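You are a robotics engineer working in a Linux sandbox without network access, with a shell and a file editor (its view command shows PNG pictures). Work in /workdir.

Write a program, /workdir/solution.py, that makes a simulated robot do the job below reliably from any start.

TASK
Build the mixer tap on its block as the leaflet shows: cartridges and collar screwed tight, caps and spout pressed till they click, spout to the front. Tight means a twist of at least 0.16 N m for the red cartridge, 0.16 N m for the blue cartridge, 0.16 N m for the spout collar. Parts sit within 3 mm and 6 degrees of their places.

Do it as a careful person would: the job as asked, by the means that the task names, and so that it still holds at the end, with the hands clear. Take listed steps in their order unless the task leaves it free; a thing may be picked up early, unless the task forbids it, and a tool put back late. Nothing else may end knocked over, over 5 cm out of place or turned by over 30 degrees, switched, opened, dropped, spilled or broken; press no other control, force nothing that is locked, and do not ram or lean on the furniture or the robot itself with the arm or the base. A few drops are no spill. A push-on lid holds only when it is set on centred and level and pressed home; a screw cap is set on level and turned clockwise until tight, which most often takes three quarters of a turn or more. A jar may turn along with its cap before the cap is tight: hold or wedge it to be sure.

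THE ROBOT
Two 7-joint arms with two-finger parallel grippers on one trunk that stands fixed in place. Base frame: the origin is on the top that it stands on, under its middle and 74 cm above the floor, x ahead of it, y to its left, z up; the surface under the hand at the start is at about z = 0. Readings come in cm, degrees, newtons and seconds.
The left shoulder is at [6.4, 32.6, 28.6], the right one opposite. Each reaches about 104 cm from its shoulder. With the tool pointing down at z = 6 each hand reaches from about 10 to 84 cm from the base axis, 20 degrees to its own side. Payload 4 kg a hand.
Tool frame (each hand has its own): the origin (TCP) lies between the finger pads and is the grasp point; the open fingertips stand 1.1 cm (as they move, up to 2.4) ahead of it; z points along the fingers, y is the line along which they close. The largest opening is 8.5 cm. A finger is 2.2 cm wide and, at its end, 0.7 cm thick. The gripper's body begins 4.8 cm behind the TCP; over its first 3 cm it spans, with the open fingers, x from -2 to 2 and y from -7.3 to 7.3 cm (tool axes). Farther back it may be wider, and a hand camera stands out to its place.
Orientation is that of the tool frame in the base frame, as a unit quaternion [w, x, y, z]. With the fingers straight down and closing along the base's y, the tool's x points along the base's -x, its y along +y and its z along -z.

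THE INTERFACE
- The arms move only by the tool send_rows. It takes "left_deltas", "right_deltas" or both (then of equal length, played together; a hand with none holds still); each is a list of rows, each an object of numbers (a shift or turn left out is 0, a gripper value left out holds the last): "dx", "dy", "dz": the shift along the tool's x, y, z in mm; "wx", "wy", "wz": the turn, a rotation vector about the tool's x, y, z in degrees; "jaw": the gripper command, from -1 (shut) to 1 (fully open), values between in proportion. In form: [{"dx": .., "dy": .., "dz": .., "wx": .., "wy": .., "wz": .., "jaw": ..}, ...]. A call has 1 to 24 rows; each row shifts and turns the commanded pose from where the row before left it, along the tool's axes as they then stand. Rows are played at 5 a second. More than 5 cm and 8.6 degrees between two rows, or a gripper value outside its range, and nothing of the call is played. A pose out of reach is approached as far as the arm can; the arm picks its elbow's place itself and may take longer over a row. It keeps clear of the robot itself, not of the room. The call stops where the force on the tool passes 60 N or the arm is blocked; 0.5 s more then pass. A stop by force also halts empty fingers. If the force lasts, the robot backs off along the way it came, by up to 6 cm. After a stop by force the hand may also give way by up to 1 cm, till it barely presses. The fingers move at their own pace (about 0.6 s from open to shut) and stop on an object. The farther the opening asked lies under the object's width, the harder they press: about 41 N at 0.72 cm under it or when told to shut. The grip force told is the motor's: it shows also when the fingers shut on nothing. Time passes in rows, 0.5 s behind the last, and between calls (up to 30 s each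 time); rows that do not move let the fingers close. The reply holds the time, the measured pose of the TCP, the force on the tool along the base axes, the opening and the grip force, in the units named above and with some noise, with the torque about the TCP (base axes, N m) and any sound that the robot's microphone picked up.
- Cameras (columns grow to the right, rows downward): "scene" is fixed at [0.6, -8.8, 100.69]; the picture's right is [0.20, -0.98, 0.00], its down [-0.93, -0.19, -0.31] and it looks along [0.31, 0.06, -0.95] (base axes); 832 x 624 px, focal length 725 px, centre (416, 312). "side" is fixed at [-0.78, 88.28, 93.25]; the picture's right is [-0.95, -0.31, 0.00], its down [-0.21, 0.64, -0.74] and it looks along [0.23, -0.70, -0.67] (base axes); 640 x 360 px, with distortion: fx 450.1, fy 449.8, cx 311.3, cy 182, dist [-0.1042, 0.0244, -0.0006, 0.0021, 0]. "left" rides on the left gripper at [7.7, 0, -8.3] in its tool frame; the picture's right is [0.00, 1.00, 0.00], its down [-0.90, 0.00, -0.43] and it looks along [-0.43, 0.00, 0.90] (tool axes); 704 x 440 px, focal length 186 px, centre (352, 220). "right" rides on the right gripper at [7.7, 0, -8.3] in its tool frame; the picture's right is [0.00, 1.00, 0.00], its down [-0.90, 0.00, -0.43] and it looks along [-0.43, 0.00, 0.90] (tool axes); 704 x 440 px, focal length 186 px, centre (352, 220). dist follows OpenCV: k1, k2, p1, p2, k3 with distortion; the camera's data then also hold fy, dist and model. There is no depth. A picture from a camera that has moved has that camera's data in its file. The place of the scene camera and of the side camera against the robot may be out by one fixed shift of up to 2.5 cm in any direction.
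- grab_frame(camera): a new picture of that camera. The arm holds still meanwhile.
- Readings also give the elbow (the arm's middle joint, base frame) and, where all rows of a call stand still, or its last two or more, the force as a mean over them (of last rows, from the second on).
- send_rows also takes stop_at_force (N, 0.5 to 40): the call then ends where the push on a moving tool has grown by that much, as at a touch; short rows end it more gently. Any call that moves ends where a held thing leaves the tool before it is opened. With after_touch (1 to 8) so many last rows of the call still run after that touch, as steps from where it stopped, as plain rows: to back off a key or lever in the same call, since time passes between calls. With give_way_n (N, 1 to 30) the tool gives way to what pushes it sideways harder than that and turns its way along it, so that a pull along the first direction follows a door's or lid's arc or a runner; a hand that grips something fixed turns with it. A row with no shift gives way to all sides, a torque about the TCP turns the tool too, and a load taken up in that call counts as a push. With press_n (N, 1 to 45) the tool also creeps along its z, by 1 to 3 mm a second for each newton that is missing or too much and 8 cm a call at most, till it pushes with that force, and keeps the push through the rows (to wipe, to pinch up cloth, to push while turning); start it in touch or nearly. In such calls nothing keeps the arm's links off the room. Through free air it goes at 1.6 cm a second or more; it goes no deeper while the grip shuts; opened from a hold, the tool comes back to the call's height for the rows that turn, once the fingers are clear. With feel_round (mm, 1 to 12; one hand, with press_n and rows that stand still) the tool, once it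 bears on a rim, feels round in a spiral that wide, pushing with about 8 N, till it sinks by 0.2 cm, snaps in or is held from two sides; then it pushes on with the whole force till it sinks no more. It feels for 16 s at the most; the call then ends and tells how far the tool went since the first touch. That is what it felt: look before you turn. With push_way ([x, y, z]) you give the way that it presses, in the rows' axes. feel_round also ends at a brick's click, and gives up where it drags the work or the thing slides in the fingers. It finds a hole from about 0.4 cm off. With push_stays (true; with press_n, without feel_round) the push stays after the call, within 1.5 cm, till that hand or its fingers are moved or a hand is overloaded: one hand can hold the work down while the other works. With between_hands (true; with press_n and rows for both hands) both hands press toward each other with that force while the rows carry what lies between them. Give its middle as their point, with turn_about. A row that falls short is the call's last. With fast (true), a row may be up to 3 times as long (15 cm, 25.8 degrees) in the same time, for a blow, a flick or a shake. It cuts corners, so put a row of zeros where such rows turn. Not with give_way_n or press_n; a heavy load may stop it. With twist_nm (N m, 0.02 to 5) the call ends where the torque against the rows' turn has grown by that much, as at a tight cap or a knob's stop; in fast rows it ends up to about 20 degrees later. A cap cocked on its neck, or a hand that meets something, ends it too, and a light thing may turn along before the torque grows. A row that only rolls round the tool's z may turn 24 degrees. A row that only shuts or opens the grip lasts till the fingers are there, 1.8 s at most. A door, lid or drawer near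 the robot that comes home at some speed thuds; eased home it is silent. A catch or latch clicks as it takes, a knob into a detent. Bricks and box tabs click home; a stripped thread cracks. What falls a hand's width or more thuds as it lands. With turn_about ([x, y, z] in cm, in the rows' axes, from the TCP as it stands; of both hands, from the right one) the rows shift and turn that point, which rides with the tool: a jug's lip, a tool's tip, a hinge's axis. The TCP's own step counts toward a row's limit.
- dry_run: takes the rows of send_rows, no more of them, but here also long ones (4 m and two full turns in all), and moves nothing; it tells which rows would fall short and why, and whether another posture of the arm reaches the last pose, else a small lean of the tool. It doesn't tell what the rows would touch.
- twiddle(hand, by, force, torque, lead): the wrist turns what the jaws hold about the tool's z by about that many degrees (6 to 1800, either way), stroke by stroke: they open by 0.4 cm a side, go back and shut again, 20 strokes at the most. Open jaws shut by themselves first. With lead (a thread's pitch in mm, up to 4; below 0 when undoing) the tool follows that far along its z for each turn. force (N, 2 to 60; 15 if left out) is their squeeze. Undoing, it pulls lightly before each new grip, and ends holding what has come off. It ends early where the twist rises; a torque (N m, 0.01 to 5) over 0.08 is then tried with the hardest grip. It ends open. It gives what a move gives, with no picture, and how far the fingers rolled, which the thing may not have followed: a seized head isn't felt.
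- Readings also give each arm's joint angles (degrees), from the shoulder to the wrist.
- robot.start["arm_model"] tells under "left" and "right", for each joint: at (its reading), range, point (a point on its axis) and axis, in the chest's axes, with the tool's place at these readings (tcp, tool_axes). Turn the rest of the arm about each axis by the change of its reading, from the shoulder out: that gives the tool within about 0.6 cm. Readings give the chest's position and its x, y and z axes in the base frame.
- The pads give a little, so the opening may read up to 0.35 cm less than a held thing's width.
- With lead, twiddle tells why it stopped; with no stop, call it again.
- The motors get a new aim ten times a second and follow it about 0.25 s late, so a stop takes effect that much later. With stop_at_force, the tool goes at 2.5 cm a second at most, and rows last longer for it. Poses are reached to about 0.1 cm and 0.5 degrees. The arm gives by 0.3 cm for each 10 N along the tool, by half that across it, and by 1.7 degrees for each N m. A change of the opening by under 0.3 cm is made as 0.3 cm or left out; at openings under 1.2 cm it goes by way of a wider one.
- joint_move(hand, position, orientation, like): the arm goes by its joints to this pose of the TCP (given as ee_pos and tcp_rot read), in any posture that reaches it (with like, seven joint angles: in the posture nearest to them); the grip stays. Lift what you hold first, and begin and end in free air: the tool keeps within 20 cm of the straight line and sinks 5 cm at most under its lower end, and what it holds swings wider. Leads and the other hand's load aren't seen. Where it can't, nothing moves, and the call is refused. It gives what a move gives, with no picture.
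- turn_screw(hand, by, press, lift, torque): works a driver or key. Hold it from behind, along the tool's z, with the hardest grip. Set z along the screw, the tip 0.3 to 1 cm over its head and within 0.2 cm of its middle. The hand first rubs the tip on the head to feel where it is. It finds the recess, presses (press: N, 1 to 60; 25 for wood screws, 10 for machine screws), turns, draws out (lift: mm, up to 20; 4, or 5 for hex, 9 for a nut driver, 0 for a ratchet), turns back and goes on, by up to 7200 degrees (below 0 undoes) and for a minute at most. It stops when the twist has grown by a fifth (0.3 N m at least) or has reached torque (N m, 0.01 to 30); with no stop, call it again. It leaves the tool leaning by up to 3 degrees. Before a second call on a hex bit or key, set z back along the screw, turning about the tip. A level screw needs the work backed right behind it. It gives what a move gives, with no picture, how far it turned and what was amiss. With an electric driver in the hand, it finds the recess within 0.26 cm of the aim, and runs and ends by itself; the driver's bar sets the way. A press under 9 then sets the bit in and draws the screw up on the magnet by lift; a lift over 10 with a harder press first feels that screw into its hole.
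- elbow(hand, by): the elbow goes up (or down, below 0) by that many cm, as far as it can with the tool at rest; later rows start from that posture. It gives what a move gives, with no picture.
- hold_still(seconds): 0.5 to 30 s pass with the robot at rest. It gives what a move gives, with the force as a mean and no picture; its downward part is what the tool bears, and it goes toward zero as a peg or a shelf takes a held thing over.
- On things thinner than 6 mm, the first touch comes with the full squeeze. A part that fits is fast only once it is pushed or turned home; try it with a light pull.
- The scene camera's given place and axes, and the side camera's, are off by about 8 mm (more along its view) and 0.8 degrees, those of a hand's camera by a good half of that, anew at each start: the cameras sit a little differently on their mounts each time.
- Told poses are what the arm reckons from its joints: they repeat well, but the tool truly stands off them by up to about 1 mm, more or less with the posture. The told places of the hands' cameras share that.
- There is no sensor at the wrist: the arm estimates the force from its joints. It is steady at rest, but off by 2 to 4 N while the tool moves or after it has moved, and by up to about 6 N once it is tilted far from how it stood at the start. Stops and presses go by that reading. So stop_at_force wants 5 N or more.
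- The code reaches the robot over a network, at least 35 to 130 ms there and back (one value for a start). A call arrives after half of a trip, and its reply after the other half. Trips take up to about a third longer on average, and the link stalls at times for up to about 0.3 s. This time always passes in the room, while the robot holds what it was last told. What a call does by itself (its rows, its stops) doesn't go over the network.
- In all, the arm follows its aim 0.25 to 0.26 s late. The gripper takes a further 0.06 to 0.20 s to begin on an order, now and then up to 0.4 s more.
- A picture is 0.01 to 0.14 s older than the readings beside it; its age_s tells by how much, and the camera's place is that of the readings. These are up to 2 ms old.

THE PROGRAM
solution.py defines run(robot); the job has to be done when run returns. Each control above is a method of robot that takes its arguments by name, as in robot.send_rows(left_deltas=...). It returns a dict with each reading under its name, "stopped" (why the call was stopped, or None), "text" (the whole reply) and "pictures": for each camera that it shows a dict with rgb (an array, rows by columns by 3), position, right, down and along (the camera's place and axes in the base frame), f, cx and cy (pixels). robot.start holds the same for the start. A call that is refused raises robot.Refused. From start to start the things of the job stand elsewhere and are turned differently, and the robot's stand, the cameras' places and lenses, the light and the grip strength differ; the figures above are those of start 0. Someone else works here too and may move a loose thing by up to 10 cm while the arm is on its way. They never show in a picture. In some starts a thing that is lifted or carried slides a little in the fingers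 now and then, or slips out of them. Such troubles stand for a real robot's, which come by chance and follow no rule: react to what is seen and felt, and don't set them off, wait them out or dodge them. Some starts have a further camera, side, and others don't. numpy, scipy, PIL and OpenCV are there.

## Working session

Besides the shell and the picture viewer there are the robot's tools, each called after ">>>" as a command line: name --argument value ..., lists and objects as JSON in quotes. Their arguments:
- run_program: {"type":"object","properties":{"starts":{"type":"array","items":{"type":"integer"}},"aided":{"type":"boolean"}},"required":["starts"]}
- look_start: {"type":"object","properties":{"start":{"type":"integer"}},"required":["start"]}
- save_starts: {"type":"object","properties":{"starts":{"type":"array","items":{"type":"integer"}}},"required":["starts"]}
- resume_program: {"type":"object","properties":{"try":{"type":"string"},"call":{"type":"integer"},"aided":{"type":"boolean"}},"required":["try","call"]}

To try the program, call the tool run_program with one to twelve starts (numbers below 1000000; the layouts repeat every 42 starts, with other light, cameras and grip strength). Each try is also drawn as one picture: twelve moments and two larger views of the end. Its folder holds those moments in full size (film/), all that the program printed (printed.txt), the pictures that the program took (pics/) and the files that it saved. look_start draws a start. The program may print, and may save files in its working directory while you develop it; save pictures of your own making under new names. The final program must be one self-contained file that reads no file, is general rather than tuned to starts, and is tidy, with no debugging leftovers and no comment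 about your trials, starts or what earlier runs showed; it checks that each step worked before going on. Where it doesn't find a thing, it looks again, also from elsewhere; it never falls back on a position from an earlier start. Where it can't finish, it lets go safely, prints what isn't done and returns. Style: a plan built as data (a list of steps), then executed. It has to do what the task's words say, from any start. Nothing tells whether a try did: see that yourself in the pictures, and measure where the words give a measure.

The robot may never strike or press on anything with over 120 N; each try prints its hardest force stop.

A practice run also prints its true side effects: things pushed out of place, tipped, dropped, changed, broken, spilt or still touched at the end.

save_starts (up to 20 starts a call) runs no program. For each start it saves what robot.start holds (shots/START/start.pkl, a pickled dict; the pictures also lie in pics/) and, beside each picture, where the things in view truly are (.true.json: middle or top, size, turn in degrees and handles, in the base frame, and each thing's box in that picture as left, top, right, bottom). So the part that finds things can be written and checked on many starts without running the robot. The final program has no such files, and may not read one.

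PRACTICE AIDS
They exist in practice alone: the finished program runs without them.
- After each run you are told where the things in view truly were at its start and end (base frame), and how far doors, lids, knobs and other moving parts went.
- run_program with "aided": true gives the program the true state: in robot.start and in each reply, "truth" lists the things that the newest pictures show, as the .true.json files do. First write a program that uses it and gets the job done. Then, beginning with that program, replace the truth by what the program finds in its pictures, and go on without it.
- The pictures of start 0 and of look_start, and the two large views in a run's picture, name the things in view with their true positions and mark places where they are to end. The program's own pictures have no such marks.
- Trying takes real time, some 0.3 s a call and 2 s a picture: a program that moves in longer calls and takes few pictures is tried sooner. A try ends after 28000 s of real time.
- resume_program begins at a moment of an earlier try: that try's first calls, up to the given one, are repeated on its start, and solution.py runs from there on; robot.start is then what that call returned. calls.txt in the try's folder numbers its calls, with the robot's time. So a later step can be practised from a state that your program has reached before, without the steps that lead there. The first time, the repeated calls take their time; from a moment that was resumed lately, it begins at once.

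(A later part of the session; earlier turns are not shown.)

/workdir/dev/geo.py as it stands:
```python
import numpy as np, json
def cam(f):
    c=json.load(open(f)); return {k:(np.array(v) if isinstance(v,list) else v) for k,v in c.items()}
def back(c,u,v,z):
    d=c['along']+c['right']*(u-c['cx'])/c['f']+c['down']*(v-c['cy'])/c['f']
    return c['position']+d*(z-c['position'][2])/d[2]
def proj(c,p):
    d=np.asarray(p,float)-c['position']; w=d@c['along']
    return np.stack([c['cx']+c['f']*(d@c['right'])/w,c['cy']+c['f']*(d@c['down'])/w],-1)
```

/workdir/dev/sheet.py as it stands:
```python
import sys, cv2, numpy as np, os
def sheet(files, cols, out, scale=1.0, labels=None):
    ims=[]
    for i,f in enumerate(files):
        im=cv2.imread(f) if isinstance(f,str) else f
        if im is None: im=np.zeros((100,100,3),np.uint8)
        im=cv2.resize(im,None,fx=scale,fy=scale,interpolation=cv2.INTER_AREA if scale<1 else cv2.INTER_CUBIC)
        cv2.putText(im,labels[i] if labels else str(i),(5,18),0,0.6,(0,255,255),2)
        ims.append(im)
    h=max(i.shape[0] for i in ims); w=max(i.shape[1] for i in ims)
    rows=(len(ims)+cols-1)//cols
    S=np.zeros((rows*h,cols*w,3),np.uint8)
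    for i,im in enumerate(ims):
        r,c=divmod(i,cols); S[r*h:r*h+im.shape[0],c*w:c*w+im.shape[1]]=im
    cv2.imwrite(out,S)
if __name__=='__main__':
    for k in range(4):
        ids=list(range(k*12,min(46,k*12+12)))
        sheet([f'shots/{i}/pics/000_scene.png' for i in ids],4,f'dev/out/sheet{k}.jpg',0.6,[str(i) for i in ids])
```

View /workdir/dev/out/ls.png

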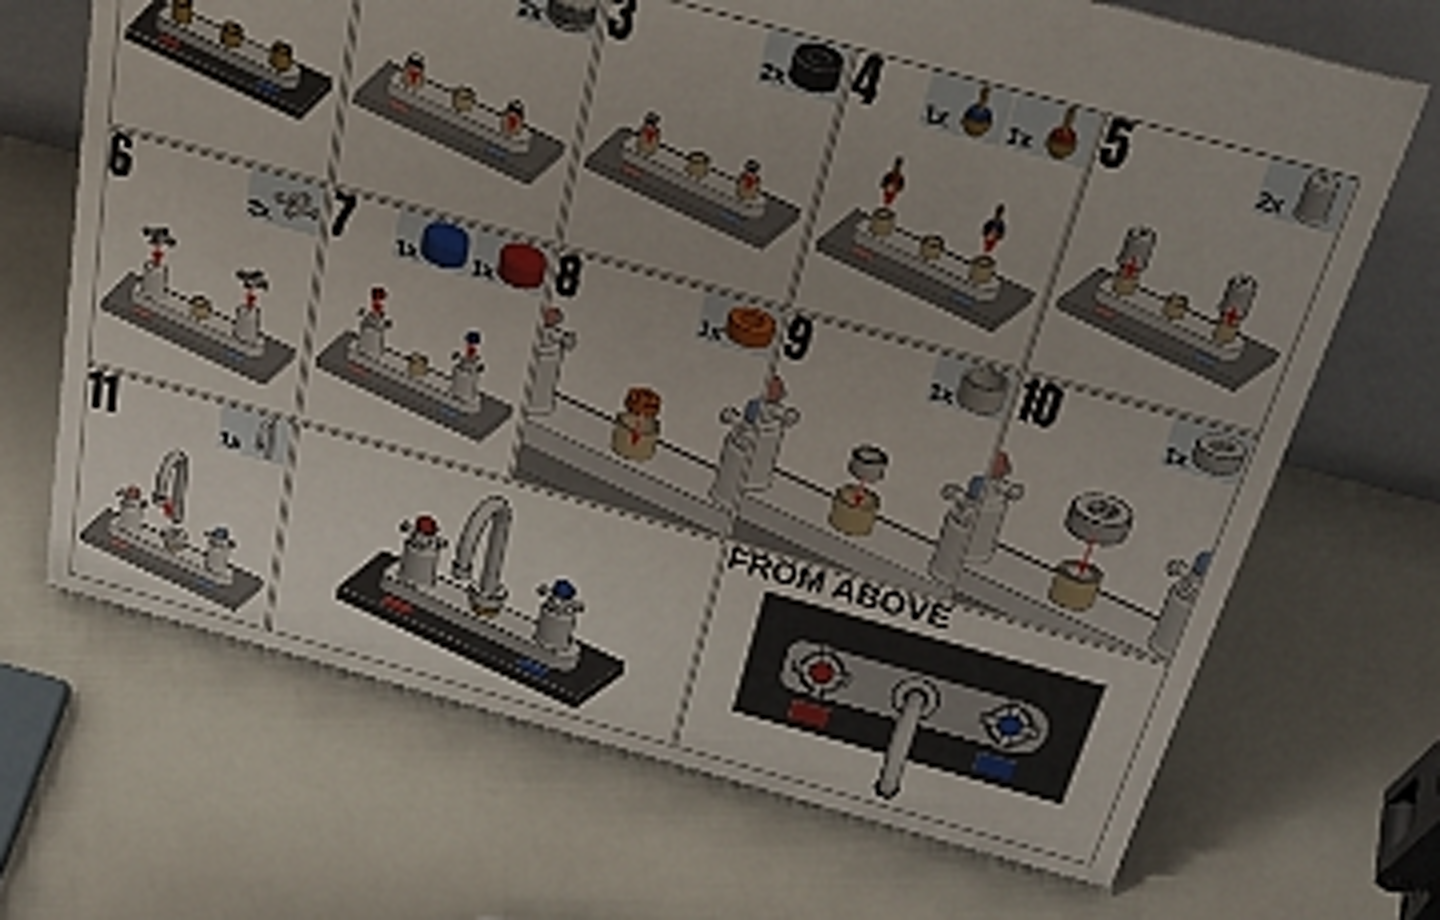

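View /workdir/dev/out/l006.png

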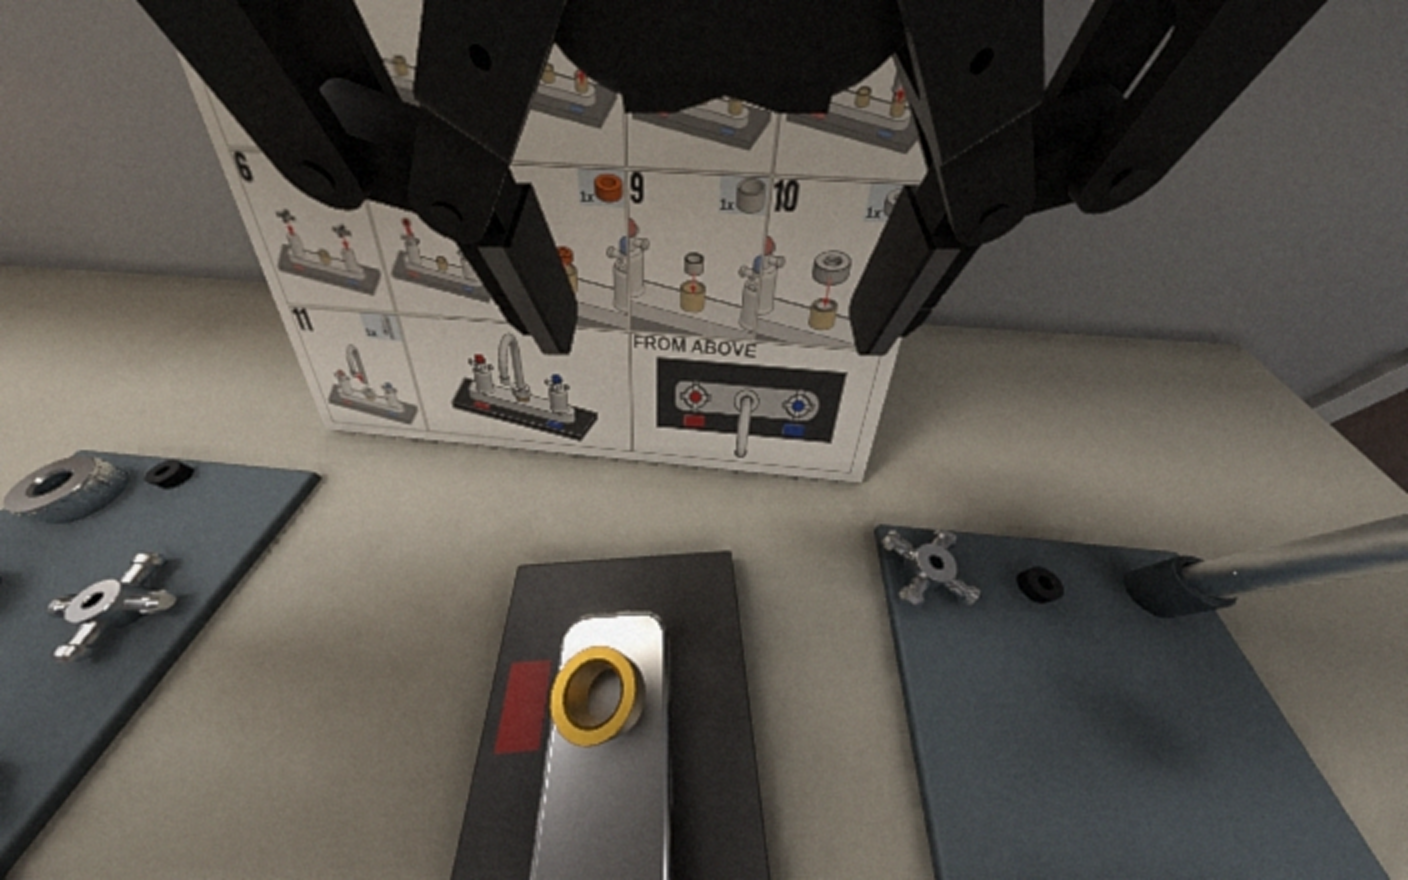

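```bash
cd /workdir && cat > dev/lib0.py <<'EOF'
import numpy as np, os, sys, time, json, pickle
from scipy.spatial.transform import Rotation as Rot
np.set_printoptions(precision=2,suppress=True,linewidth=160)
DOWN=np.diag([-1.,1,-1])
def rot(axis,deg):
    a=np.asarray(axis,float); return Rot.from_rotvec(a/np.linalg.norm(a)*np.radians(deg)).as_matrix()
def ori(yaw,tilt=0): return rot([0,0,1],yaw)@DOWN@rot([0,1,0],tilt)
class B:
    def __init__(s,robot): s.r=robot; s.last=robot.start; s.n=0; s.verbose=True
    def pose(s,h):
        q=s.last[h+'_tcp_rot']; return np.array(s.last[h+'_ee_pos']),Rot.from_quat([q[1],q[2],q[3],q[0]]).as_matrix()
    def call(s,name,**k):
        t=time.time(); r=getattr(s.r,name)(**k); s.n+=1; s.dt=time.time()-t
        if 'left_ee_pos' in r: s.last=r
        return r
    def show(s,h,tag=''):
        L=s.last
        extra=[l for l in L['text'].split('\n') if not l.startswith(('t:','left_','right_','chest'))]
        print(s.n,tag,h,'t',L['t'],L['stopped'],L[h+'_ee_pos'],'F',L[h+'_contact_force'],'T',L[h+'_torque'],'o',L[h+'_opening'],L[h+'_grasp_force'],'q',L[h+'_joint angles'],extra,round(s.dt,1),flush=True)
    def rows(s,h,rows,tag='rows',**k):
        r=s.call('send_rows',**{h+'_deltas':rows},**k)
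        if s.verbose: s.show(h,tag)
        return r
    def move(s,h,p,R=None,jaw=None,step=4.5,still=0,**kw):
        p0,R0=s.pose(h); p=np.array(p,float)
        if R is None: R=R0
        rv=Rot.from_matrix(R0.T@R).as_rotvec()
        n=int(max(1,np.ceil(np.linalg.norm(p-p0)/step),np.ceil(np.degrees(np.linalg.norm(rv))/8.4)))
        rows=[]
        for i in range(n):
            Ri=R0@Rot.from_rotvec(rv*i/n).as_matrix()
            d=Ri.T@(p-p0)/n*10; w=np.degrees(rv/n)
            row=dict(dx=d[0],dy=d[1],dz=d[2],wx=w[0],wy=w[1],wz=w[2])
            if jaw is not None: row['jaw']=jaw
            rows.append(row)
        rows+=[{'dx':0}]*still
        for k in range(0,len(rows),24):
            r=s.rows(h,rows[k:k+24],tag=f'move{p}',**kw)
            if r['stopped']: break
        return r
    def pic(s,c):
        r=s.call('grab_frame',camera=c)
        if s.verbose: print(s.n,'pic',c,round(s.dt,1))
        return r
EOF
cat > dev/exp.py <<'EOF'
def run(robot):
    b=B(robot); h='right'
    T=robot.start['truth']
    print('wall',time.time())
    b.move(h,[40,-12,25],DOWN)
    b.rows(h,[{'dx':0}]); b.rows(h,[{'dx':0}]*3)
    for i in range(3): b.rows(h,[{'dx':0.3}])
    for i in range(3): b.rows(h,[{'dx':-1}])
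    b.rows(h,[{'dx':0}]*3)
    print(b.call('dry_run',right_deltas=[{'dx':300},{'wz':-200}]))
    body=[t for t in T if t['name']=='mixer body'][0]
    if abs(body['centre'][0]-27.3)<.1:
        for p,yaw,tilt in [([56,-18,17],-6,-35),([57,-6,17],-6,-35),([58,6,17],-6,-35),([63,-18,27],-6,-45),([64,-6,27],-6,-45),([65,6,27],-6,-45)]:
            b.move(h,p,ori(yaw,-tilt)); b.pic(h)
    b.move(h,[35,-12,28],DOWN)
    print('wall',time.time())
EOF
python3 - <<'EOF'
exec(open('/workdir/dev/lib0.py').read())
print(ori(0,35))
EOF
```

```text
[[-0.82  0.   -0.57]
 [ 0.    1.    0.  ]
 [ 0.57  0.   -0.82]]
```

```bash
cd /workdir && cat > dev/exp.py <<'EOF'
def run(robot):
    b=B(robot); h='right'
    T=robot.start['truth']
    json.dump(T,open('truth.json','w'))
    print('wall',time.time())
    body=[t for t in T if t['name']=='mixer body'][0]
    if abs(body['centre'][0]-27.3)<.1:
        b.move(h,[40,-12,25],DOWN)
        b.rows(h,[{'dx':0}]); b.rows(h,[{'dx':0}]*3)
        for i in range(3): b.rows(h,[{'dx':0.3}])
        for i in range(3): b.rows(h,[{'dx':-1}])
        b.rows(h,[{'dx':0}]*3)
        print(b.call('dry_run',right_deltas=[{'dx':300},{'wz':-200}]))
        for p,yaw,tilt in [([57,-18,17],-6,-30),([58.5,-6,17],-6,-30),([60,6,17],-6,-30),([68,6,27],-6,-45),([67,-6,27],-6,-45),([65.5,-18,27],-6,-45)]:
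            b.move(h,p,ori(yaw,tilt)); b.pic(h)
        b.move(h,[35,-12,28],DOWN)
    c=np.array(body['centre']); a=np.radians(body['yaw']); ax=np.array([np.cos(a),np.sin(a),0])
    for k in (-1,0,1):
        b.move(h,[*(c+ax*k*9.5)[:2],12],ori(90)); b.pic(h)
    b.move(h,[35,-20,30],ori(90))
    h='left'
    L=[t for t in T if t['centre'][1]>c[1] and t['name']!='mixer body']
    L.sort(key=lambda t:-t['centre'][0])
    for t in L:
        p=t['centre']
        b.move(h,[p[0],p[1],10.5],ori(0)); b.pic(h); print(t['name'])
    b.move(h,[35,25,25],ori(0))
    print('wall',time.time())
EOF
cat dev/lib0.py dev/exp.py > solution.py
```

```text
(no output)
```

>>> run_program --starts '[0,5,11,1]' --aided true

```text
start 0: the program ran to its end; ended at 44 s after 50 calls; force stops 0; side effects: none; picture: runs/005_start0/film.png
truly, at the start (base frame, cm): mixer body middle [27.3, -12.0, 3.6], turned -176.0 degrees; inlet filter middle [20.8, 23.4, 0.6], turned 156.0 degrees; valve seal middle [49.2, 21.9, 1.5], turned 45.0 degrees; chrome shroud middle [40.6, 28.2, 3.8], turned 54.0 degrees; cross handle middle [40.6, 17.4, 1.9], turned 2.0 degrees; inlet filter middle [24.2, -40.5, 1.6], turned 151.0 degrees; valve seal middle [41.7, -35.5, 1.5], turned 10.0 degrees; chrome shroud middle [25.8, -34.9, 3.8], turned 56.0 degrees; cross handle middle [42.7, -29.1, 1.9], turned 47.0 degrees; spout seal middle [25.5, 24.8, 1.5], turned -18.0 degrees; spout bush middle [33.8, 34.6, 0.8], turned 177.0 degrees; red cartridge middle [32.3, 18.4, 4.0], turned 84.0 degrees; red index cap middle [27.8, 31.5, 1.7], turned -113.0 degrees; blue cartridge middle [27.6, -29.4, 4.0], turned 84.0 degrees; blue index cap middle [19.1, -41.2, 1.7], turned -15.0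 degrees; spout collar middle [47.8, 26.9, 2.0], turned 84.0 degrees
truly, at the end (base frame, cm): mixer body middle [27.3, -12.0, 3.6], turned -176.0 degrees; inlet filter middle [20.8, 23.4, 0.6], turned 156.0 degrees; valve seal middle [49.2, 21.9, 1.5], turned 45.0 degrees; chrome shroud middle [40.6, 28.2, 3.8], turned 54.0 degrees; cross handle middle [40.6, 17.4, 1.9], turned 2.0 degrees; inlet filter middle [24.2, -40.5, 1.6], turned 151.0 degrees; valve seal middle [41.7, -35.5, 1.5], turned 10.0 degrees; chrome shroud middle [25.8, -34.9, 3.8], turned 56.0 degrees; cross handle middle [42.7, -29.1, 1.9], turned 47.0 degrees; spout seal middle [25.5, 24.8, 1.5], turned -18.0 degrees; spout bush middle [33.8, 34.6, 0.8], turned 177.0 degrees; red cartridge middle [32.3, 18.4, 4.0], turned 84.0 degrees; red index cap middle [27.8, 31.5, 1.7], turned -113.0 degrees; blue cartridge middle [27.6, -29.4, 4.0], turned 84.0 degrees; blue index cap middle [19.1, -41.2, 1.7], turned -15.0 degrees; spout collar middle [47.8, 26.9, 2.0], turned 84.0 degrees
ne [47.75, 26.98, 10.55] F [-0.2, 1.1, -1.9] T [-0.15, -0.01, -0.02] o 8.53 0.1 q [141.0, -64.6, 93.6, 109.9, 67.2, 78.2, 112.3] ["left joints allow a turn about the tool's z of: [70.0, -340.0]"] 0.8
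35 pic left 0.6
spout collar
36 move[40.6 28.2 10.5] left t 31.7 None [40.62, 28.18, 10.56] F [-0.5, 0.0, 0.2] T [0.09, -0.03, -0.12] o 8.53 0.0 q [136.1, -61.2, 90.4, 123.1, 66.0, 74.8, 103.8] ["left joints allow a turn about the tool's z of: [80.0, -340.0]"] 0.8
37 pic left 0.5
chrome shroud
38 move[40.6 17.4 10.5] left t 33.0 None [40.56, 17.33, 10.46] F [-1.4, -0.1, -1.5] T [0.08, -0.22, -0.02] o 8.53 0.0 q [154.3, -60.6, 94.4, 117.2, 64.7, 73.5, 93.4] ["left joints allow a turn about the tool's z of: [90.0, -310.0]"] 1.1
39 pic left 0.6
cross handle
40 move[33.8 34.6 10.5] left t 34.6 None [33.83, 34.63, 10.44] F [-2.5, 0.8, -0.7] T [0.02, -0.28, 0.03] o 8.53 0.0 q [120.3, -61.5, 83.6, 134.8, 64.7, 74.2, 106.9] ["left joints allow a turn about the tool's z of: [90.0, -360.0]"] 1.2
41 pic left 0.6
spout bush
42 move[32.3 18.4 10.5] left t 36.2 None [32.31, 18.34, 10.51] F [-0.3, 2.1, -0.5] T [-0.27, 0.1, -0.11] o 8.53 0.1 q [154.0, -54.8, 91.4, 131.3, 63.0, 67.0, 80.7] ["left joints allow a turn about the tool's z of: [110.0, -300.0]"] 1.4
43 pic left 0.6
red cartridge
44 move[27.8 31.5 10.5] left t 37.8 None [27.83, 31.56, 10.45] F [0.3, 0.0, -0.5] T [0.08, 0.06, -0.11] o 8.53 0.2 q [124.5, -56.9, 79.5, 144.7, 61.8, 68.9, 93.0] ["left joints allow a turn about the tool's z of: [110.0, -350.0]"] 1.2
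45 pic left 0.6
red index cap
46 move[25.5 24.8 10.5] left t 41.9 None [25.52, 24.81, 10.55] F [-1.6, -1.9, -0.7] T [0.3, -0.12, -0.19] o 8.53 0.1 q [171.5, -11.6, 150.9, 145.0, 13.5, 25.4, 147.8] ["left joints allow a turn about the tool's z of: [30.0, -320.0]"] 2.9
47 pic left 0.9
spout seal
48 move[20.8 23.4 10.5] left t 42.7 None [25.21, 24.58, 10.58] F [-2.6, -1.4, -1.3] T [0.28, -0.27, -0.15] o 8.53 0.0 q [175.4, -11.2, 154.4, 145.0, 12.0, 25.7, 148.5] ['left hand out of reach, approached as far as the arm can: row 1 (row 1: joint 1, 4 at its end (1 is at the shoulder); short by 2.1 cm and 0.0 degrees)', "left joints allow a turn about the tool's z of: [30.0, -320.0]"] 0.6
49 pic left 0.5
inlet filter
50 move[35. 25. 25.] left t 44.2 None [35.01, 25.06, 24.98] F [-0.9, 0.7, -0.7] T [-0.06, -0.08, -0.11] o 8.53 0.0 q [144.2, -3.0, 130.8, 115.9, 2.5, 62.2, 165.4] ["left joints allow a turn about the tool's z of: [10.0, -340.0]"] 1.1
wall 1798984961.8418634

start 5: the program ran to its end; ended at 24 s after 26 calls; force stops 0; side effects: none; picture: runs/005_start5/film.png
truly, at the start (base frame, cm): mixer body middle [23.6, -3.5, 3.6], turned 46.0 degrees; inlet filter middle [28.5, 28.1, 1.6], turned 67.0 degrees; valve seal middle [45.3, 35.8, 0.5], turned 7.0 degrees; chrome shroud middle [19.6, 22.2, 2.0], turned -94.0 degrees; cross handle middle [42.8, 22.7, 1.9], turned 101.0 degrees; inlet filter middle [48.3, -30.8, 1.6], turned 6.0 degrees; valve seal middle [31.9, -31.9, 1.5], turned -102.0 degrees; chrome shroud middle [26.2, -46.3, 2.1], turned 167.0 degrees; cross handle middle [39.7, -26.4, 1.9], turned 133.0 degrees; spout seal middle [35.3, 15.5, 1.0], turned -14.0 degrees; spout bush middle [52.2, 21.2, 1.8], turned -94.0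 degrees; red cartridge middle [35.9, 22.3, 2.5], turned -98.0 degrees; red index cap middle [28.1, 32.0, 1.7], turned 86.0 degrees; blue cartridge middle [31.1, -27.4, 4.0], turned 86.0 degrees; blue index cap middle [22.8, -37.8, 1.7], turned 86.0 degrees; spout collar middle [50.1, 30.9, 2.0], turned 82.0 degrees
truly, at the end (base frame, cm): mixer body middle [23.6, -3.5, 3.6], turned 46.0 degrees; inlet filter middle [28.5, 28.1, 1.6], turned 67.0 degrees; valve seal middle [45.3, 35.8, 0.5], turned 7.0 degrees; chrome shroud middle [19.6, 22.2, 2.0], turned -94.0 degrees; cross handle middle [42.8, 22.7, 1.9], turned 101.0 degrees; inlet filter middle [48.3, -30.8, 1.6], turned 6.0 degrees; valve seal middle [31.9, -31.9, 1.5], turned -102.0 degrees; chrome shroud middle [26.2, -46.3, 2.1], turned 167.0 degrees; cross handle middle [39.7, -26.4, 1.9], turned 133.0 degrees; spout seal middle [35.3, 15.5, 1.0], turned -14.0 degrees; spout bush middle [52.2, 21.2, 1.8], turned -94.0 degrees; red cartridge middle [35.9, 22.3, 2.5], turned -98.0 degrees; red index cap middle [28.1, 32.0, 1.7], turned 86.0 degrees; blue cartridge middle [31.1, -27.4, 4.0], turned 86.0 degrees; blue index cap middle [22.8, -37.8, 1.7], turned 86.0 degrees; spout collar middle [50.1, 30.9, 2.0], turned 82.0 degrees
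eft t 10.6 None [50.04, 30.91, 10.56] F [0.1, -0.8, -0.3] T [0.33, -0.07, 0.15] o 8.53 0.1 q [-33.9, 48.4, -60.7, 102.9, 49.0, 59.4, 134.0] ["left joints allow a turn about the tool's z of: [60.0, -360.0]"] 1.2
11 pic left 0.8
spout collar
12 move[45.3 35.8 10.5] left t 12.5 None [45.39, 35.73, 10.5] F [0.0, -0.1, -0.1] T [0.12, -0.19, -0.08] o 8.53 0.0 q [-43.5, 45.0, -62.3, 111.2, 49.1, 56.2, 136.7] ["left joints allow a turn about the tool's z of: [60.0, -360.0]"] 1.5
13 pic left 0.7
valve seal
14 move[42.8 22.7 10.5] left t 14.5 None [42.73, 22.76, 10.53] F [0.8, 0.4, -1.0] T [0.08, -0.02, 0.06] o 8.53 0.0 q [-24.4, 42.3, -60.8, 114.3, 47.6, 52.8, 118.3] ["left joints allow a turn about the tool's z of: [80.0, -360.0]"] 1.4
15 pic left 0.7
cross handle
16 move[35.9 22.3 10.5] left t 15.6 None [35.9, 22.35, 10.48] F [2.3, 0.6, -1.4] T [0.05, 0.13, -0.1] o 8.53 0.0 q [-24.6, 36.3, -62.6, 125.7, 47.2, 46.2, 110.8] ["left joints allow a turn about the tool's z of: [90.0, -360.0]"] 0.8
17 pic left 1.2
red cartridge
18 move[35.3 15.5 10.5] left t 16.7 None [35.3, 15.44, 10.53] F [0.5, 1.1, -0.9] T [-0.01, -0.07, 0.03] o 8.53 0.0 q [-11.1, 38.2, -60.4, 120.6, 45.1, 48.8, 102.6] ["left joints allow a turn about the tool's z of: [100.0, -360.0]"] 0.8
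19 pic left 0.7
spout seal
20 move[28.5 28.1 10.5] left t 18.4 None [28.58, 28.14, 10.41] F [-0.2, -1.1, -0.8] T [0.2, -0.19, -0.06] o 8.53 0.0 q [-41.1, 29.9, -69.9, 139.8, 47.2, 39.0, 114.3] ["left joints allow a turn about the tool's z of: [110.0, -360.0]"] 1.3
21 pic left 0.7
inlet filter
22 move[28.1 32.  10.5] left t 20.0 None [28.12, 32.0, 10.5] F [1.0, -1.6, -1.4] T [0.39, -0.1, 0.06] o 8.53 0.0 q [-51.7, 29.8, -72.3, 141.2, 48.2, 39.6, 121.4] ["left joints allow a turn about the tool's z of: [110.0, -360.0]"] 1.3
23 pic left 0.8
red index cap
24 move[19.6 22.2 10.5] left t 22.2 None [24.76, 27.82, 10.64] F [-0.4, 1.1, -1.6] T [-0.09, -0.15, -0.03] o 8.53 0.1 q [-44.2, 37.8, -86.4, 144.8, 54.9, 48.3, 95.1] ['left hand out of reach, approached as far as the arm can: row 2 (row 2: joint 4 at its end (1 is at the shoulder); short by 3.3 cm and 0.0 degrees)', "left joints allow a turn about the tool's z of: [110.0, -310.0]"] 1.5
25 pic left 1.1
chrome shroud
26 move[35. 25. 25.] left t 23.8 None [34.9, 25.12, 25.0] F [-0.1, 0.5, -1.2] T [-0.06, -0.21, 0.14] o 8.53 0.0 q [-49.1, 37.4, -100.0, 113.2, 37.6, 77.5, 116.8] ["left joints allow a turn about the tool's z of: [90.0, -330.0]"] 1.2
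wall 1798984938.9557548

start 11: the program ran to its end; ended at 23 s after 26 calls; force stops 0; side effects: none; picture: runs/005_start11/film.png
truly, at the start (base frame, cm): mixer body middle [25.2, -6.9, 3.6], turned 159.0 degrees; inlet filter middle [31.0, 37.3, 0.6], turned 30.0 degrees; valve seal middle [46.4, 35.3, 0.5], turned 23.0 degrees; chrome shroud middle [30.6, 30.2, 3.8], turned -93.0 degrees; cross handle middle [44.7, 19.9, 1.9], turned -49.0 degrees; inlet filter middle [23.5, -28.1, 1.6], turned -4.0 degrees; valve seal middle [15.5, -24.7, 0.9], turned -102.0 degrees; chrome shroud middle [25.4, -32.9, 3.8], turned 87.0 degrees; cross handle middle [46.4, -34.7, 1.2], turned -164.0 degrees; spout seal middle [21.1, 36.4, 1.2], turned -12.0 degrees; spout bush middle [17.9, 20.2, 0.8], turned -162.0 degrees; red cartridge middle [30.1, 19.7, 4.0], turned 87.0 degrees; red index cap middle [21.5, 29.4, 1.7], turned 178.0 degrees; blue cartridge middle [27.6, -28.0, 4.0], turned 86.0 degrees; blue index cap middle [19.2, -38.4, 1.7], turned 86.0 degrees; spout collar middle [45.0, 29.0, 2.0], turned 87.0 degrees
truly, at the end (base frame, cm): mixer body middle [25.2, -6.9, 3.6], turned 159.0 degrees; inlet filter middle [31.0, 37.3, 0.6], turned 30.0 degrees; valve seal middle [46.4, 35.3, 0.5], turned 23.0 degrees; chrome shroud middle [30.6, 30.2, 3.8], turned -93.0 degrees; cross handle middle [44.7, 19.9, 1.9], turned -49.0 degrees; inlet filter middle [23.5, -28.1, 1.6], turned -4.0 degrees; valve seal middle [15.5, -24.7, 0.9], turned -102.0 degrees; chrome shroud middle [25.4, -32.9, 3.8], turned 87.0 degrees; cross handle middle [46.4, -34.7, 1.2], turned -164.0 degrees; spout seal middle [21.1, 36.4, 1.2], turned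 -12.0 degrees; spout bush middle [17.9, 20.2, 0.8], turned -162.0 degrees; red cartridge middle [30.1, 19.7, 4.0], turned 87.0 degrees; red index cap middle [21.5, 29.4, 1.7], turned 178.0 degrees; blue cartridge middle [27.6, -28.0, 4.0], turned 86.0 degrees; blue index cap middle [19.2, -38.4, 1.7], turned 86.0 degrees; spout collar middle [45.0, 29.0, 2.0], turned 87.0 degrees
0.4, -0.7, -1.4] T [0.19, -0.02, 0.02] o 8.51 0.1 q [50.6, 35.4, 47.4, 111.5, -35.1, 48.7, -164.2] ["left joints allow a turn about the tool's z of: [360.0, -40.0]"] 1.0
13 pic left 0.8
cross handle
14 move[31.  37.3 10.5] left t 14.4 None [30.97, 37.31, 10.52] F [1.7, 1.0, -1.1] T [-0.13, 0.12, 0.09] o 8.51 0.0 q [31.7, 19.2, 52.6, 139.0, -29.5, 32.4, -135.3] ["left joints allow a turn about the tool's z of: [360.0, -110.0]"] 1.4
15 pic left 0.8
inlet filter
16 move[30.6 30.2 10.5] left t 15.6 None [30.54, 30.24, 10.4] F [0.4, 0.0, -0.5] T [0.03, 0.12, 0.06] o 8.51 0.0 q [49.3, 19.1, 53.7, 140.0, -29.4, 31.8, -151.7] ["left joints allow a turn about the tool's z of: [360.0, -90.0]"] 0.9
17 pic left 0.8
chrome shroud
18 move[30.1 19.7 10.5] left t 17.0 None [30.13, 19.61, 10.56] F [0.7, 1.2, -0.7] T [-0.2, 0.24, 0.03] o 8.51 0.0 q [74.7, 25.0, 60.7, 134.9, -36.5, 38.5, -165.9] ["left joints allow a turn about the tool's z of: [360.0, -60.0]"] 1.1
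19 pic left 1.3
red cartridge
20 move[21.5 29.4 10.5] left t 18.6 None [25.76, 24.66, 10.52] F [0.0, -1.6, -1.4] T [0.16, -0.08, -0.04] o 8.51 0.1 q [62.9, 13.6, 48.8, 144.8, -22.6, 28.2, -174.8] ['left hand out of reach, approached as far as the arm can: row 2 (row 2: joint 4, 7 at its end (1 is at the shoulder); short by 2.1 cm and 0.0 degrees)', "left joints allow a turn about the tool's z of: [360.0, 0.0]"] 1.2
21 pic left 0.8
red index cap
22 move[21.1 36.4 10.5] left t 19.6 None [25.76, 24.81, 10.63] F [-0.1, -1.9, -1.8] T [0.19, -0.09, -0.07] o 8.51 0.0 q [62.9, 13.3, 49.2, 144.8, -22.1, 28.4, -174.8] ['left hand out of reach, approached as far as the arm can: row 1 (row 1: joint 4, 7 at its end (1 is at the shoulder); short by 4.1 cm and 0.0 degrees)', "left joints allow a turn about the tool's z of: [360.0, 0.0]"] 0.7
23 pic left 1.0
spout seal
24 move[17.9 20.2 10.5] left t 20.6 None [25.64, 24.69, 10.61] F [0.3, -1.4, -1.9] T [0.21, 0.04, -0.04] o 8.51 0.1 q [63.4, 13.3, 49.3, 144.9, -22.1, 28.4, -175.2] ['left hand out of reach, approached as far as the arm can: row 1 (row 1: joint 4, 7 at its end (1 is at the shoulder); short by 2.9 cm and 0.0 degrees)', "left joints allow a turn about the tool's z of: [360.0, 0.0]"] 0.8
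25 pic left 0.9
spout bush
26 move[35. 25. 25.] left t 22.5 None [34.94, 25.01, 25.0] F [0.4, -0.6, -0.3] T [-0.08, -0.03, -0.15] o 8.51 0.0 q [91.9, 20.5, 98.7, 116.4, -21.8, 68.4, -164.4] ["left joints allow a turn about the tool's z of: [360.0, -60.0]"] 1.5
wall 1798984938.2089164

start 1: the program ran to its end; ended at 23 s after 26 calls; force stops 0; side effects: none; picture: runs/005_start1/film.png
truly, at the start (base frame, cm): mixer body middle [28.3, -9.8, 3.6], turned -179.0 degrees; inlet filter middle [18.7, 8.7, 0.6], turned -77.0 degrees; valve seal middle [18.4, 20.5, 1.5], turned -127.0 degrees; chrome shroud middle [30.4, 20.7, 3.8], turned 24.0 degrees; cross handle middle [37.4, 16.0, 1.9], turned -87.0 degrees; inlet filter middle [22.8, -29.6, 0.6], turned 61.0 degrees; valve seal middle [52.8, -35.0, 0.5], turned -143.0 degrees; chrome shroud middle [31.7, -41.5, 3.8], turned -145.0 degrees; cross handle middle [48.1, -28.3, 1.2], turned 106.0 degrees; spout seal middle [29.7, 10.1, 1.1], turned 114.0 degrees; spout bush middle [40.1, 32.5, 1.2], turned -175.0 degrees; red cartridge middle [29.5, 14.7, 4.0], turned 93.0 degrees; red index cap middle [21.4, 25.3, 1.7], turned 93.0 degrees; blue cartridge middle [32.7, -34.3, 4.0], turned 92.0 degrees; blue index cap middle [25.7, -45.6, 1.7], turned 92.0 degrees; spout collar middle [43.4, 25.5, 2.0], turned 93.0 degrees
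truly, at the end (base frame, cm): mixer body middle [28.3, -9.8, 3.6], turned -179.0 degrees; inlet filter middle [18.7, 8.7, 0.6], turned -77.0 degrees; valve seal middle [18.4, 20.5, 1.5], turned -127.0 degrees; chrome shroud middle [30.4, 20.7, 3.8], turned 24.0 degrees; cross handle middle [37.4, 16.0, 1.9], turned -87.0 degrees; inlet filter middle [22.8, -29.6, 0.6], turned 61.0 degrees; valve seal middle [52.8, -35.0, 0.5], turned -143.0 degrees; chrome shroud middle [31.7, -41.5, 3.8], turned -145.0 degrees; cross handle middle [48.1, -28.3, 1.2], turned 106.0 degrees; spout seal middle [29.7, 10.1, 1.1], turned 114.0 degrees; spout bush middle [40.1, 32.5, 1.2], turned -175.0 degrees; red cartridge middle [29.5, 14.7, 4.0], turned 93.0 degrees; red index cap middle [21.4, 25.3, 1.7], turned 93.0 degrees; blue cartridge middle [32.7, -34.3, 4.0], turned 92.0 degrees; blue index cap middle [25.7, -45.6, 1.7], turned 92.0 degrees; spout collar middle [43.4, 25.5, 2.0], turned 93.0 degrees
["left joints allow a turn about the tool's z of: [70.0, -360.0]"] 0.9
11 pic left 0.6
spout bush
12 move[37.4 16.  10.5] left t 12.1 None [37.42, 15.9, 10.37] F [0.2, 2.2, -0.1] T [-0.33, 0.05, 0.01] o 8.53 0.1 q [-10.8, 38.3, -57.5, 118.3, 44.6, 48.5, 106.6] ["left joints allow a turn about the tool's z of: [90.0, -360.0]"] 1.5
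13 pic left 1.1
cross handle
14 move[30.4 20.7 10.5] left t 13.1 None [30.42, 20.86, 10.5] F [1.6, 2.3, -1.1] T [-0.22, 0.2, -0.08] o 8.53 0.0 q [-19.5, 30.3, -61.6, 133.0, 43.8, 40.2, 105.2] ["left joints allow a turn about the tool's z of: [120.0, -360.0]"] 0.9
15 pic left 0.7
chrome shroud
16 move[29.7 10.1 10.5] left t 14.3 None [29.64, 10.01, 10.51] F [1.8, 2.1, -1.9] T [-0.26, 0.22, -0.13] o 8.53 0.0 q [3.0, 34.9, -57.3, 123.2, 42.6, 44.9, 92.1] ["left joints allow a turn about the tool's z of: [110.0, -360.0]"] 1.3
17 pic left 0.7
spout seal
18 move[29.5 14.7 10.5] left t 15.4 None [29.51, 14.74, 10.58] F [1.3, 1.1, 1.3] T [-0.05, 0.15, -0.08] o 8.53 0.0 q [-6.2, 32.0, -59.4, 128.9, 42.7, 41.8, 96.5] ["left joints allow a turn about the tool's z of: [120.0, -360.0]"] 0.8
19 pic left 0.9
red cartridge
20 move[21.4 25.3 10.5] left t 17.9 None [22.9, 23.46, 10.61] F [-0.6, 1.3, 0.4] T [-0.15, -0.12, -0.07] o 8.53 0.0 q [-30.0, 38.3, -86.7, 144.9, 55.3, 48.7, 80.3] ['left hand out of reach, approached as far as the arm can: row 3 (row 3: joint 4 at its end (1 is at the shoulder); short by 2.4 cm and 0.0 degrees)', "left joints allow a turn about the tool's z of: [110.0, -300.0]"] 2.2
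21 pic left 1.0
red index cap
22 move[18.7  8.7 10.5] left t 19.4 None [18.69, 8.68, 10.4] F [1.1, 2.0, 0.3] T [-0.31, 0.16, -0.05] o 8.53 0.1 q [12.4, 38.0, -71.9, 132.4, 52.1, 48.2, 59.1] ["left joints allow a turn about the tool's z of: [150.0, -350.0]"] 1.3
23 pic left 0.8
inlet filter
24 move[18.4 20.5 10.5] left t 20.8 None [18.62, 17.96, 10.53] F [1.7, 1.0, -0.3] T [-0.09, 0.25, -0.11] o 8.53 0.0 q [-10.0, 38.6, -86.9, 145.2, 56.3, 48.3, 59.3] ['left hand out of reach, approached as far as the arm can: row 3 (row 3: joint 4 at its end (1 is at the shoulder); short by 2.6 cm and 0.0 degrees)', "left joints allow a turn about the tool's z of: [130.0, -280.0]"] 1.1
25 pic left 0.7
valve seal
26 move[35. 25. 25.] left t 22.6 None [34.99, 24.92, 24.97] F [0.3, 1.2, 0.3] T [-0.06, 0.09, -0.02] o 8.53 0.1 q [-43.4, 48.3, -107.8, 112.9, 45.2, 87.5, 105.1] ["left joints allow a turn about the tool's z of: [90.0, -330.0]"] 1.8
wall 1798984940.2775633
```

```bash
cd /workdir && head -16 runs/005_start0/printed.txt | cut -c1-330; ls runs/005_start0/pics | grep png | tr '\n' ' '; python3 -c "
import sys; sys.path.insert(0,'dev')
from sheet import *
import glob
fs=sorted(glob.glob('runs/005_start0/pics/0*_right.png'))[1:7]
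ims=[cv2.rotate(cv2.imread(f),cv2.ROTATE_180)[60:440,130:580] for f in fs]
sheet([ims[i] for i in (3,4,5,2,1,0)],3,'dev/out/a.jpg',1.5)
"
```

```text
wall 1798984911.687456
1 move[ 40. -12.  25.] right t 1.0 None [40.01, -12.04, 25.0] F [-0.3, 0.0, 1.7] T [0.11, -0.05, 0.1] o 8.53 0.0 q [3.7, 19.8, -37.4, 98.1, 13.0, 66.5, 135.4] ["right joints allow a turn about the tool's z of: [330.0, -90.0]"] 0.7
2 rows right t 1.7 None [40.0, -12.04, 25.0] F [0.0, -0.2, 1.6] T [0.15, -0.01, 0.07] o 8.53 0.0 q [3.6, 19.8, -37.4, 98.0, 12.9, 66.6, 135.4] ["right joints allow a turn about the tool's z of: [330.0, -90.0]"] 0.5
3 rows right t 2.9 None [40.0, -12.04, 25.0] F [0.1, -0.3, 1.5] T [0.17, -0.01, 0.07] o 8.53 0.1 q [3.6, 19.8, -37.4, 98.0, 12.9, 66.6, 135.4] ["right joints allow a turn about the tool's z of: [330.0, -90.0]"] 0.8
4 rows right t 3.6 None [40.0, -12.04, 25.0] F [0.0, -0.3, 1.8] T [0.17, -0.02, 0.07] o 8.53 0.0 q [3.6, 19.8, -37.4, 98.0, 12.9, 66.6, 135.4] ["right joints allow a turn about the tool's z of: [330.0, -90.0]"] 0.5
5 rows right t 4.4 None [40.0, -12.04, 25.0] F [-0.1, -0.3, 1.5] T [0.17, -0.03, 0.07] o 8.53 0.0 q [3.6, 19.8, -37.4, 98.0, 12.9, 66.6, 135.4] ["right joints allow a turn about the tool's z of: [330.0, -90.0]"] 0.5
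6 rows right t 5.2 None [39.9, -12.06, 24.97] F [0.7, 0.7, 1.4] T [0.1, 0.13, 0.07] o 8.53 0.1 q [3.6, 19.7, -37.4, 98.2, 12.9, 66.5, 135.4] ["right joints allow a turn about the tool's z of: [330.0, -90.0]"] 0.5
7 rows right t 5.9 None [40.0, -12.02, 24.96] F [1.3, 0.4, 0.5] T [0.03, 0.2, 0.13] o 8.53 0.0 q [3.7, 19.8, -37.4, 98.0, 12.9, 66.6, 135.4] ["right joints allow a turn about the tool's z of: [330.0, -90.0]"] 0.7
8 rows right t 6.7 None [40.1, -12.0, 24.96] F [1.6, 0.3, 0.5] T [0.02, 0.26, 0.22] o 8.53 0.1 q [3.7, 19.9, -37.4, 97.9, 13.0, 66.6, 135.4] ["right joints allow a turn about the tool's z of: [330.0, -90.0]"] 0.5
9 rows right t 7.4 None [40.19, -12.0, 24.96] F [1.4, -0.3, 0.7] T [0.07, 0.23, 0.16] o 8.53 0.1 q [3.7, 20.1, -37.3, 97.7, 13.1, 66.7, 135.4] ["right joints allow a turn about the tool's z of: [330.0, -90.0]"] 0.6
10 rows right t 8.6 None [40.19, -12.0, 24.95] F [1.1, -0.3, 0.7] T [0.06, 0.2, 0.16] o 8.53 0.0 q [3.7, 20.0, -37.3, 97.7, 13.1, 66.7, 135.4] ["right joints allow a turn about the tool's z of: [330.0, -90.0]"] 1.0
{'stopped': None, 'text': 'right hand would fall short: row 2 (row 2: joint 6, 7 at its end (1 is at the shoulder); short by 0.2 cm and 17.0 degrees; another posture of the arm reaches the last pose)', 'right hand would fall short': 'row 2 (row 2: joint 6, 7 at its end (1 is at the shoulder); short by 0.2 cm and 17.0 degrees; an
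12 move[ 57. -18.  17.] right t 10.2 None [56.95, -17.97, 17.01] F [3.6, -0.3, 0.9] T [-0.06, 0.54, 0.15] o 8.53 0.1 q [14.6, 25.9, -13.9, 111.1, 52.4, 26.9, 104.1] ["right joints allow a turn about the tool's z of: [360.0, -80.0]"] 1.3
13 pic right 1.1
14 move[58.5 -6.  17. ] right t 12.2 None [58.6, -6.14, 17.04] F [2.8, -1.1, 1.2] T [0.11, 0.36, 0.09] o 8.53 0.0 q [27.8, 33.9, -15.0, 96.9, 51.5, 38.9, 97.1] ["right joints allow a turn about the tool's z of: [360.0, -90.0]"] 1.5
15 pic right 0.6
000_left.png 000_right.png 000_scene.png 000_side.png 015_right.png 017_right.png 019_right.png 021_right.png 024_right.png 026_right.png 030_right.png 032_right.png 034_right.png 038_left.png 040_left.png 042_left.png 044_left.png 046_left.png 049_left.png 051_left.png 054_left.png 056_left.png 
```

View /workdir/dev/out/a.jpg

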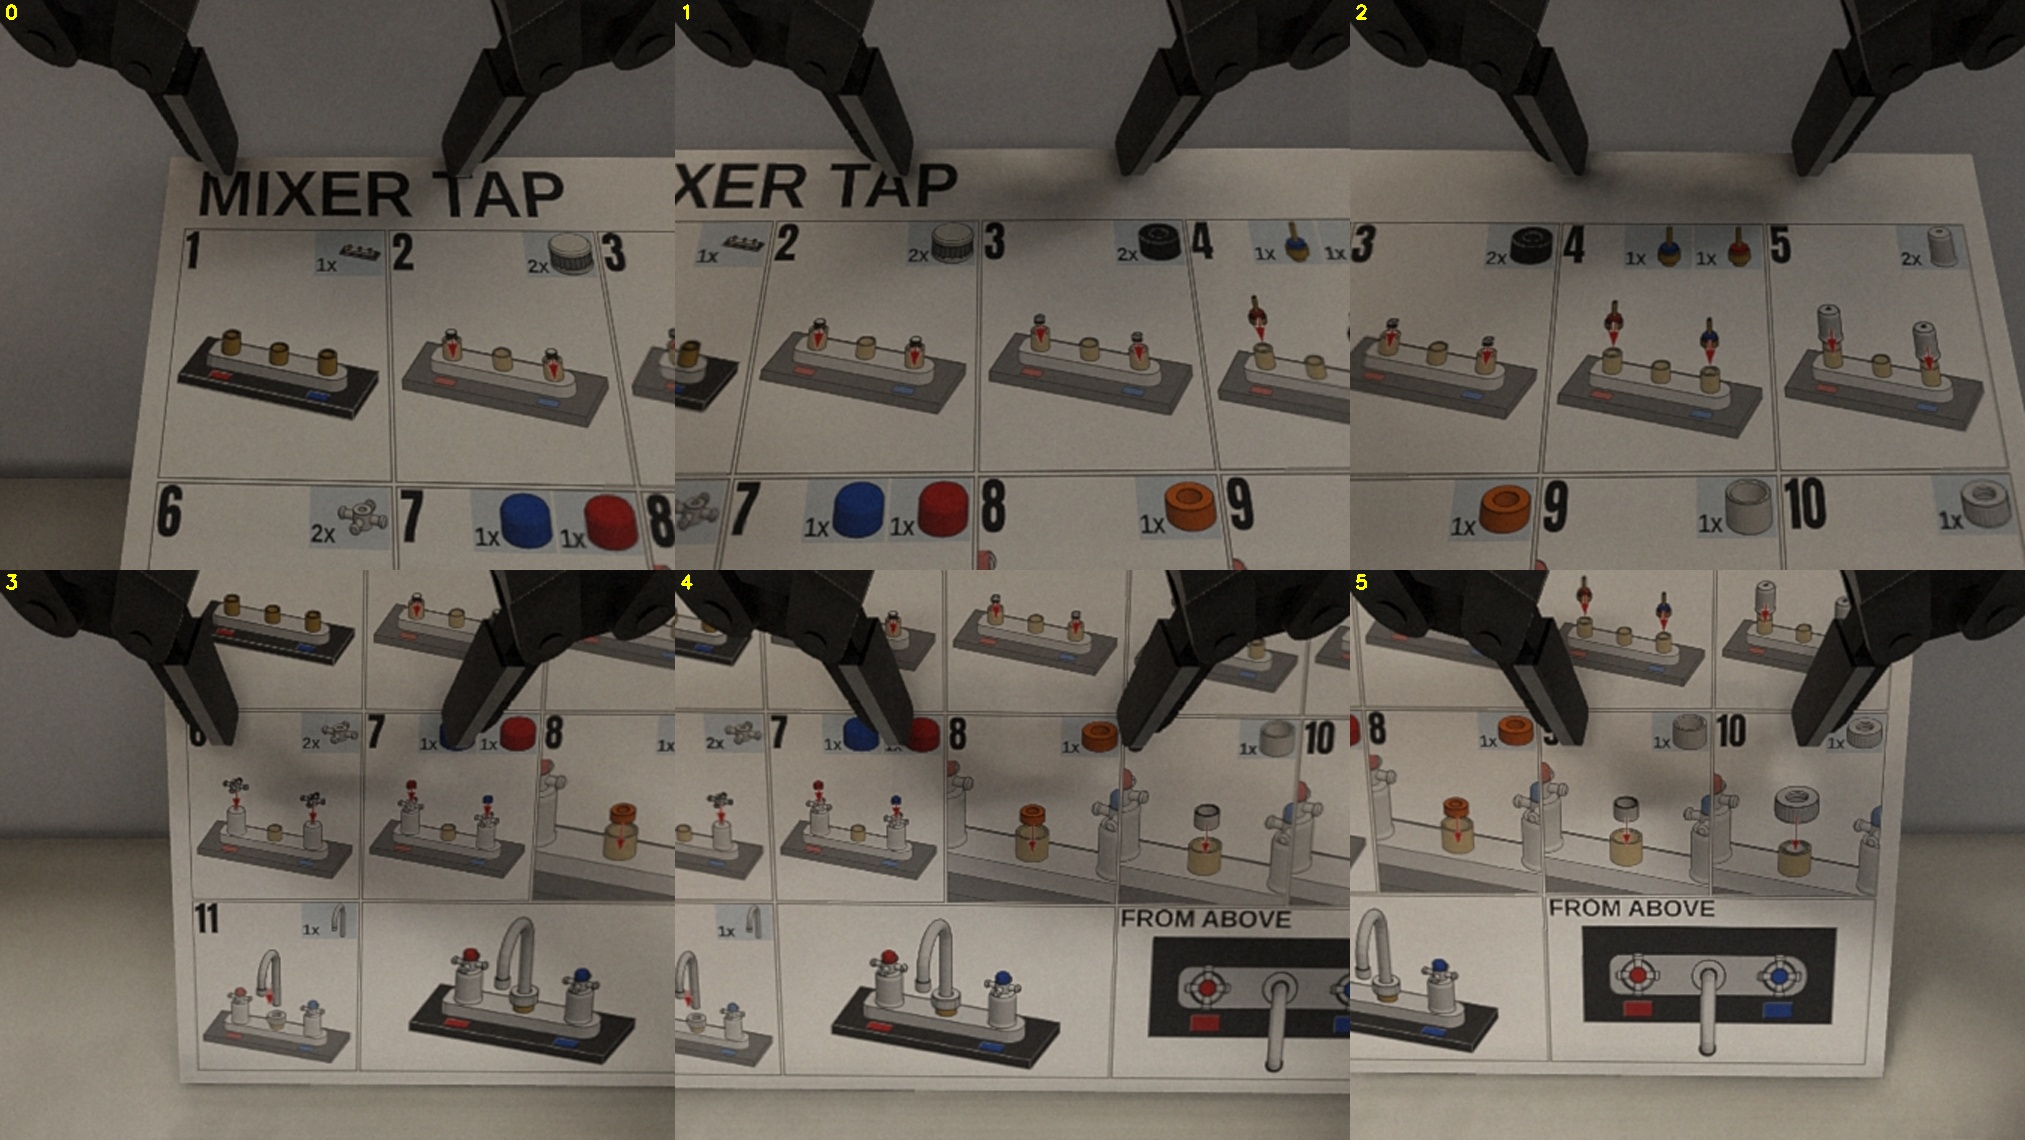

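```bash
cd /workdir && python3 -c "
import sys; sys.path.insert(0,'dev')
from sheet import *
import glob
ims=[]
for s in (0,5,11,1):
    fs=sorted(glob.glob(f'runs/005_start{s}/pics/0*_left.png'))[1:]
    ims+=[cv2.imread(f)[160:270,297:407] for f in fs]
    ims+=[np.zeros((110,110,3),np.uint8)]*(9-len(fs))
sheet(ims,9,'dev/out/a.jpg',2.0)
ims=[]
for s in (0,5,11,1):
    fs=sorted(glob.glob(f'runs/005_start{s}/pics/0*_right.png'))[-3:]
    ims+=[cv2.imread(f)[100:330,170:530] for f in fs[:2]]
sheet(ims,4,'dev/out/b.jpg',1.4)
"
```

```text
(no output)
```

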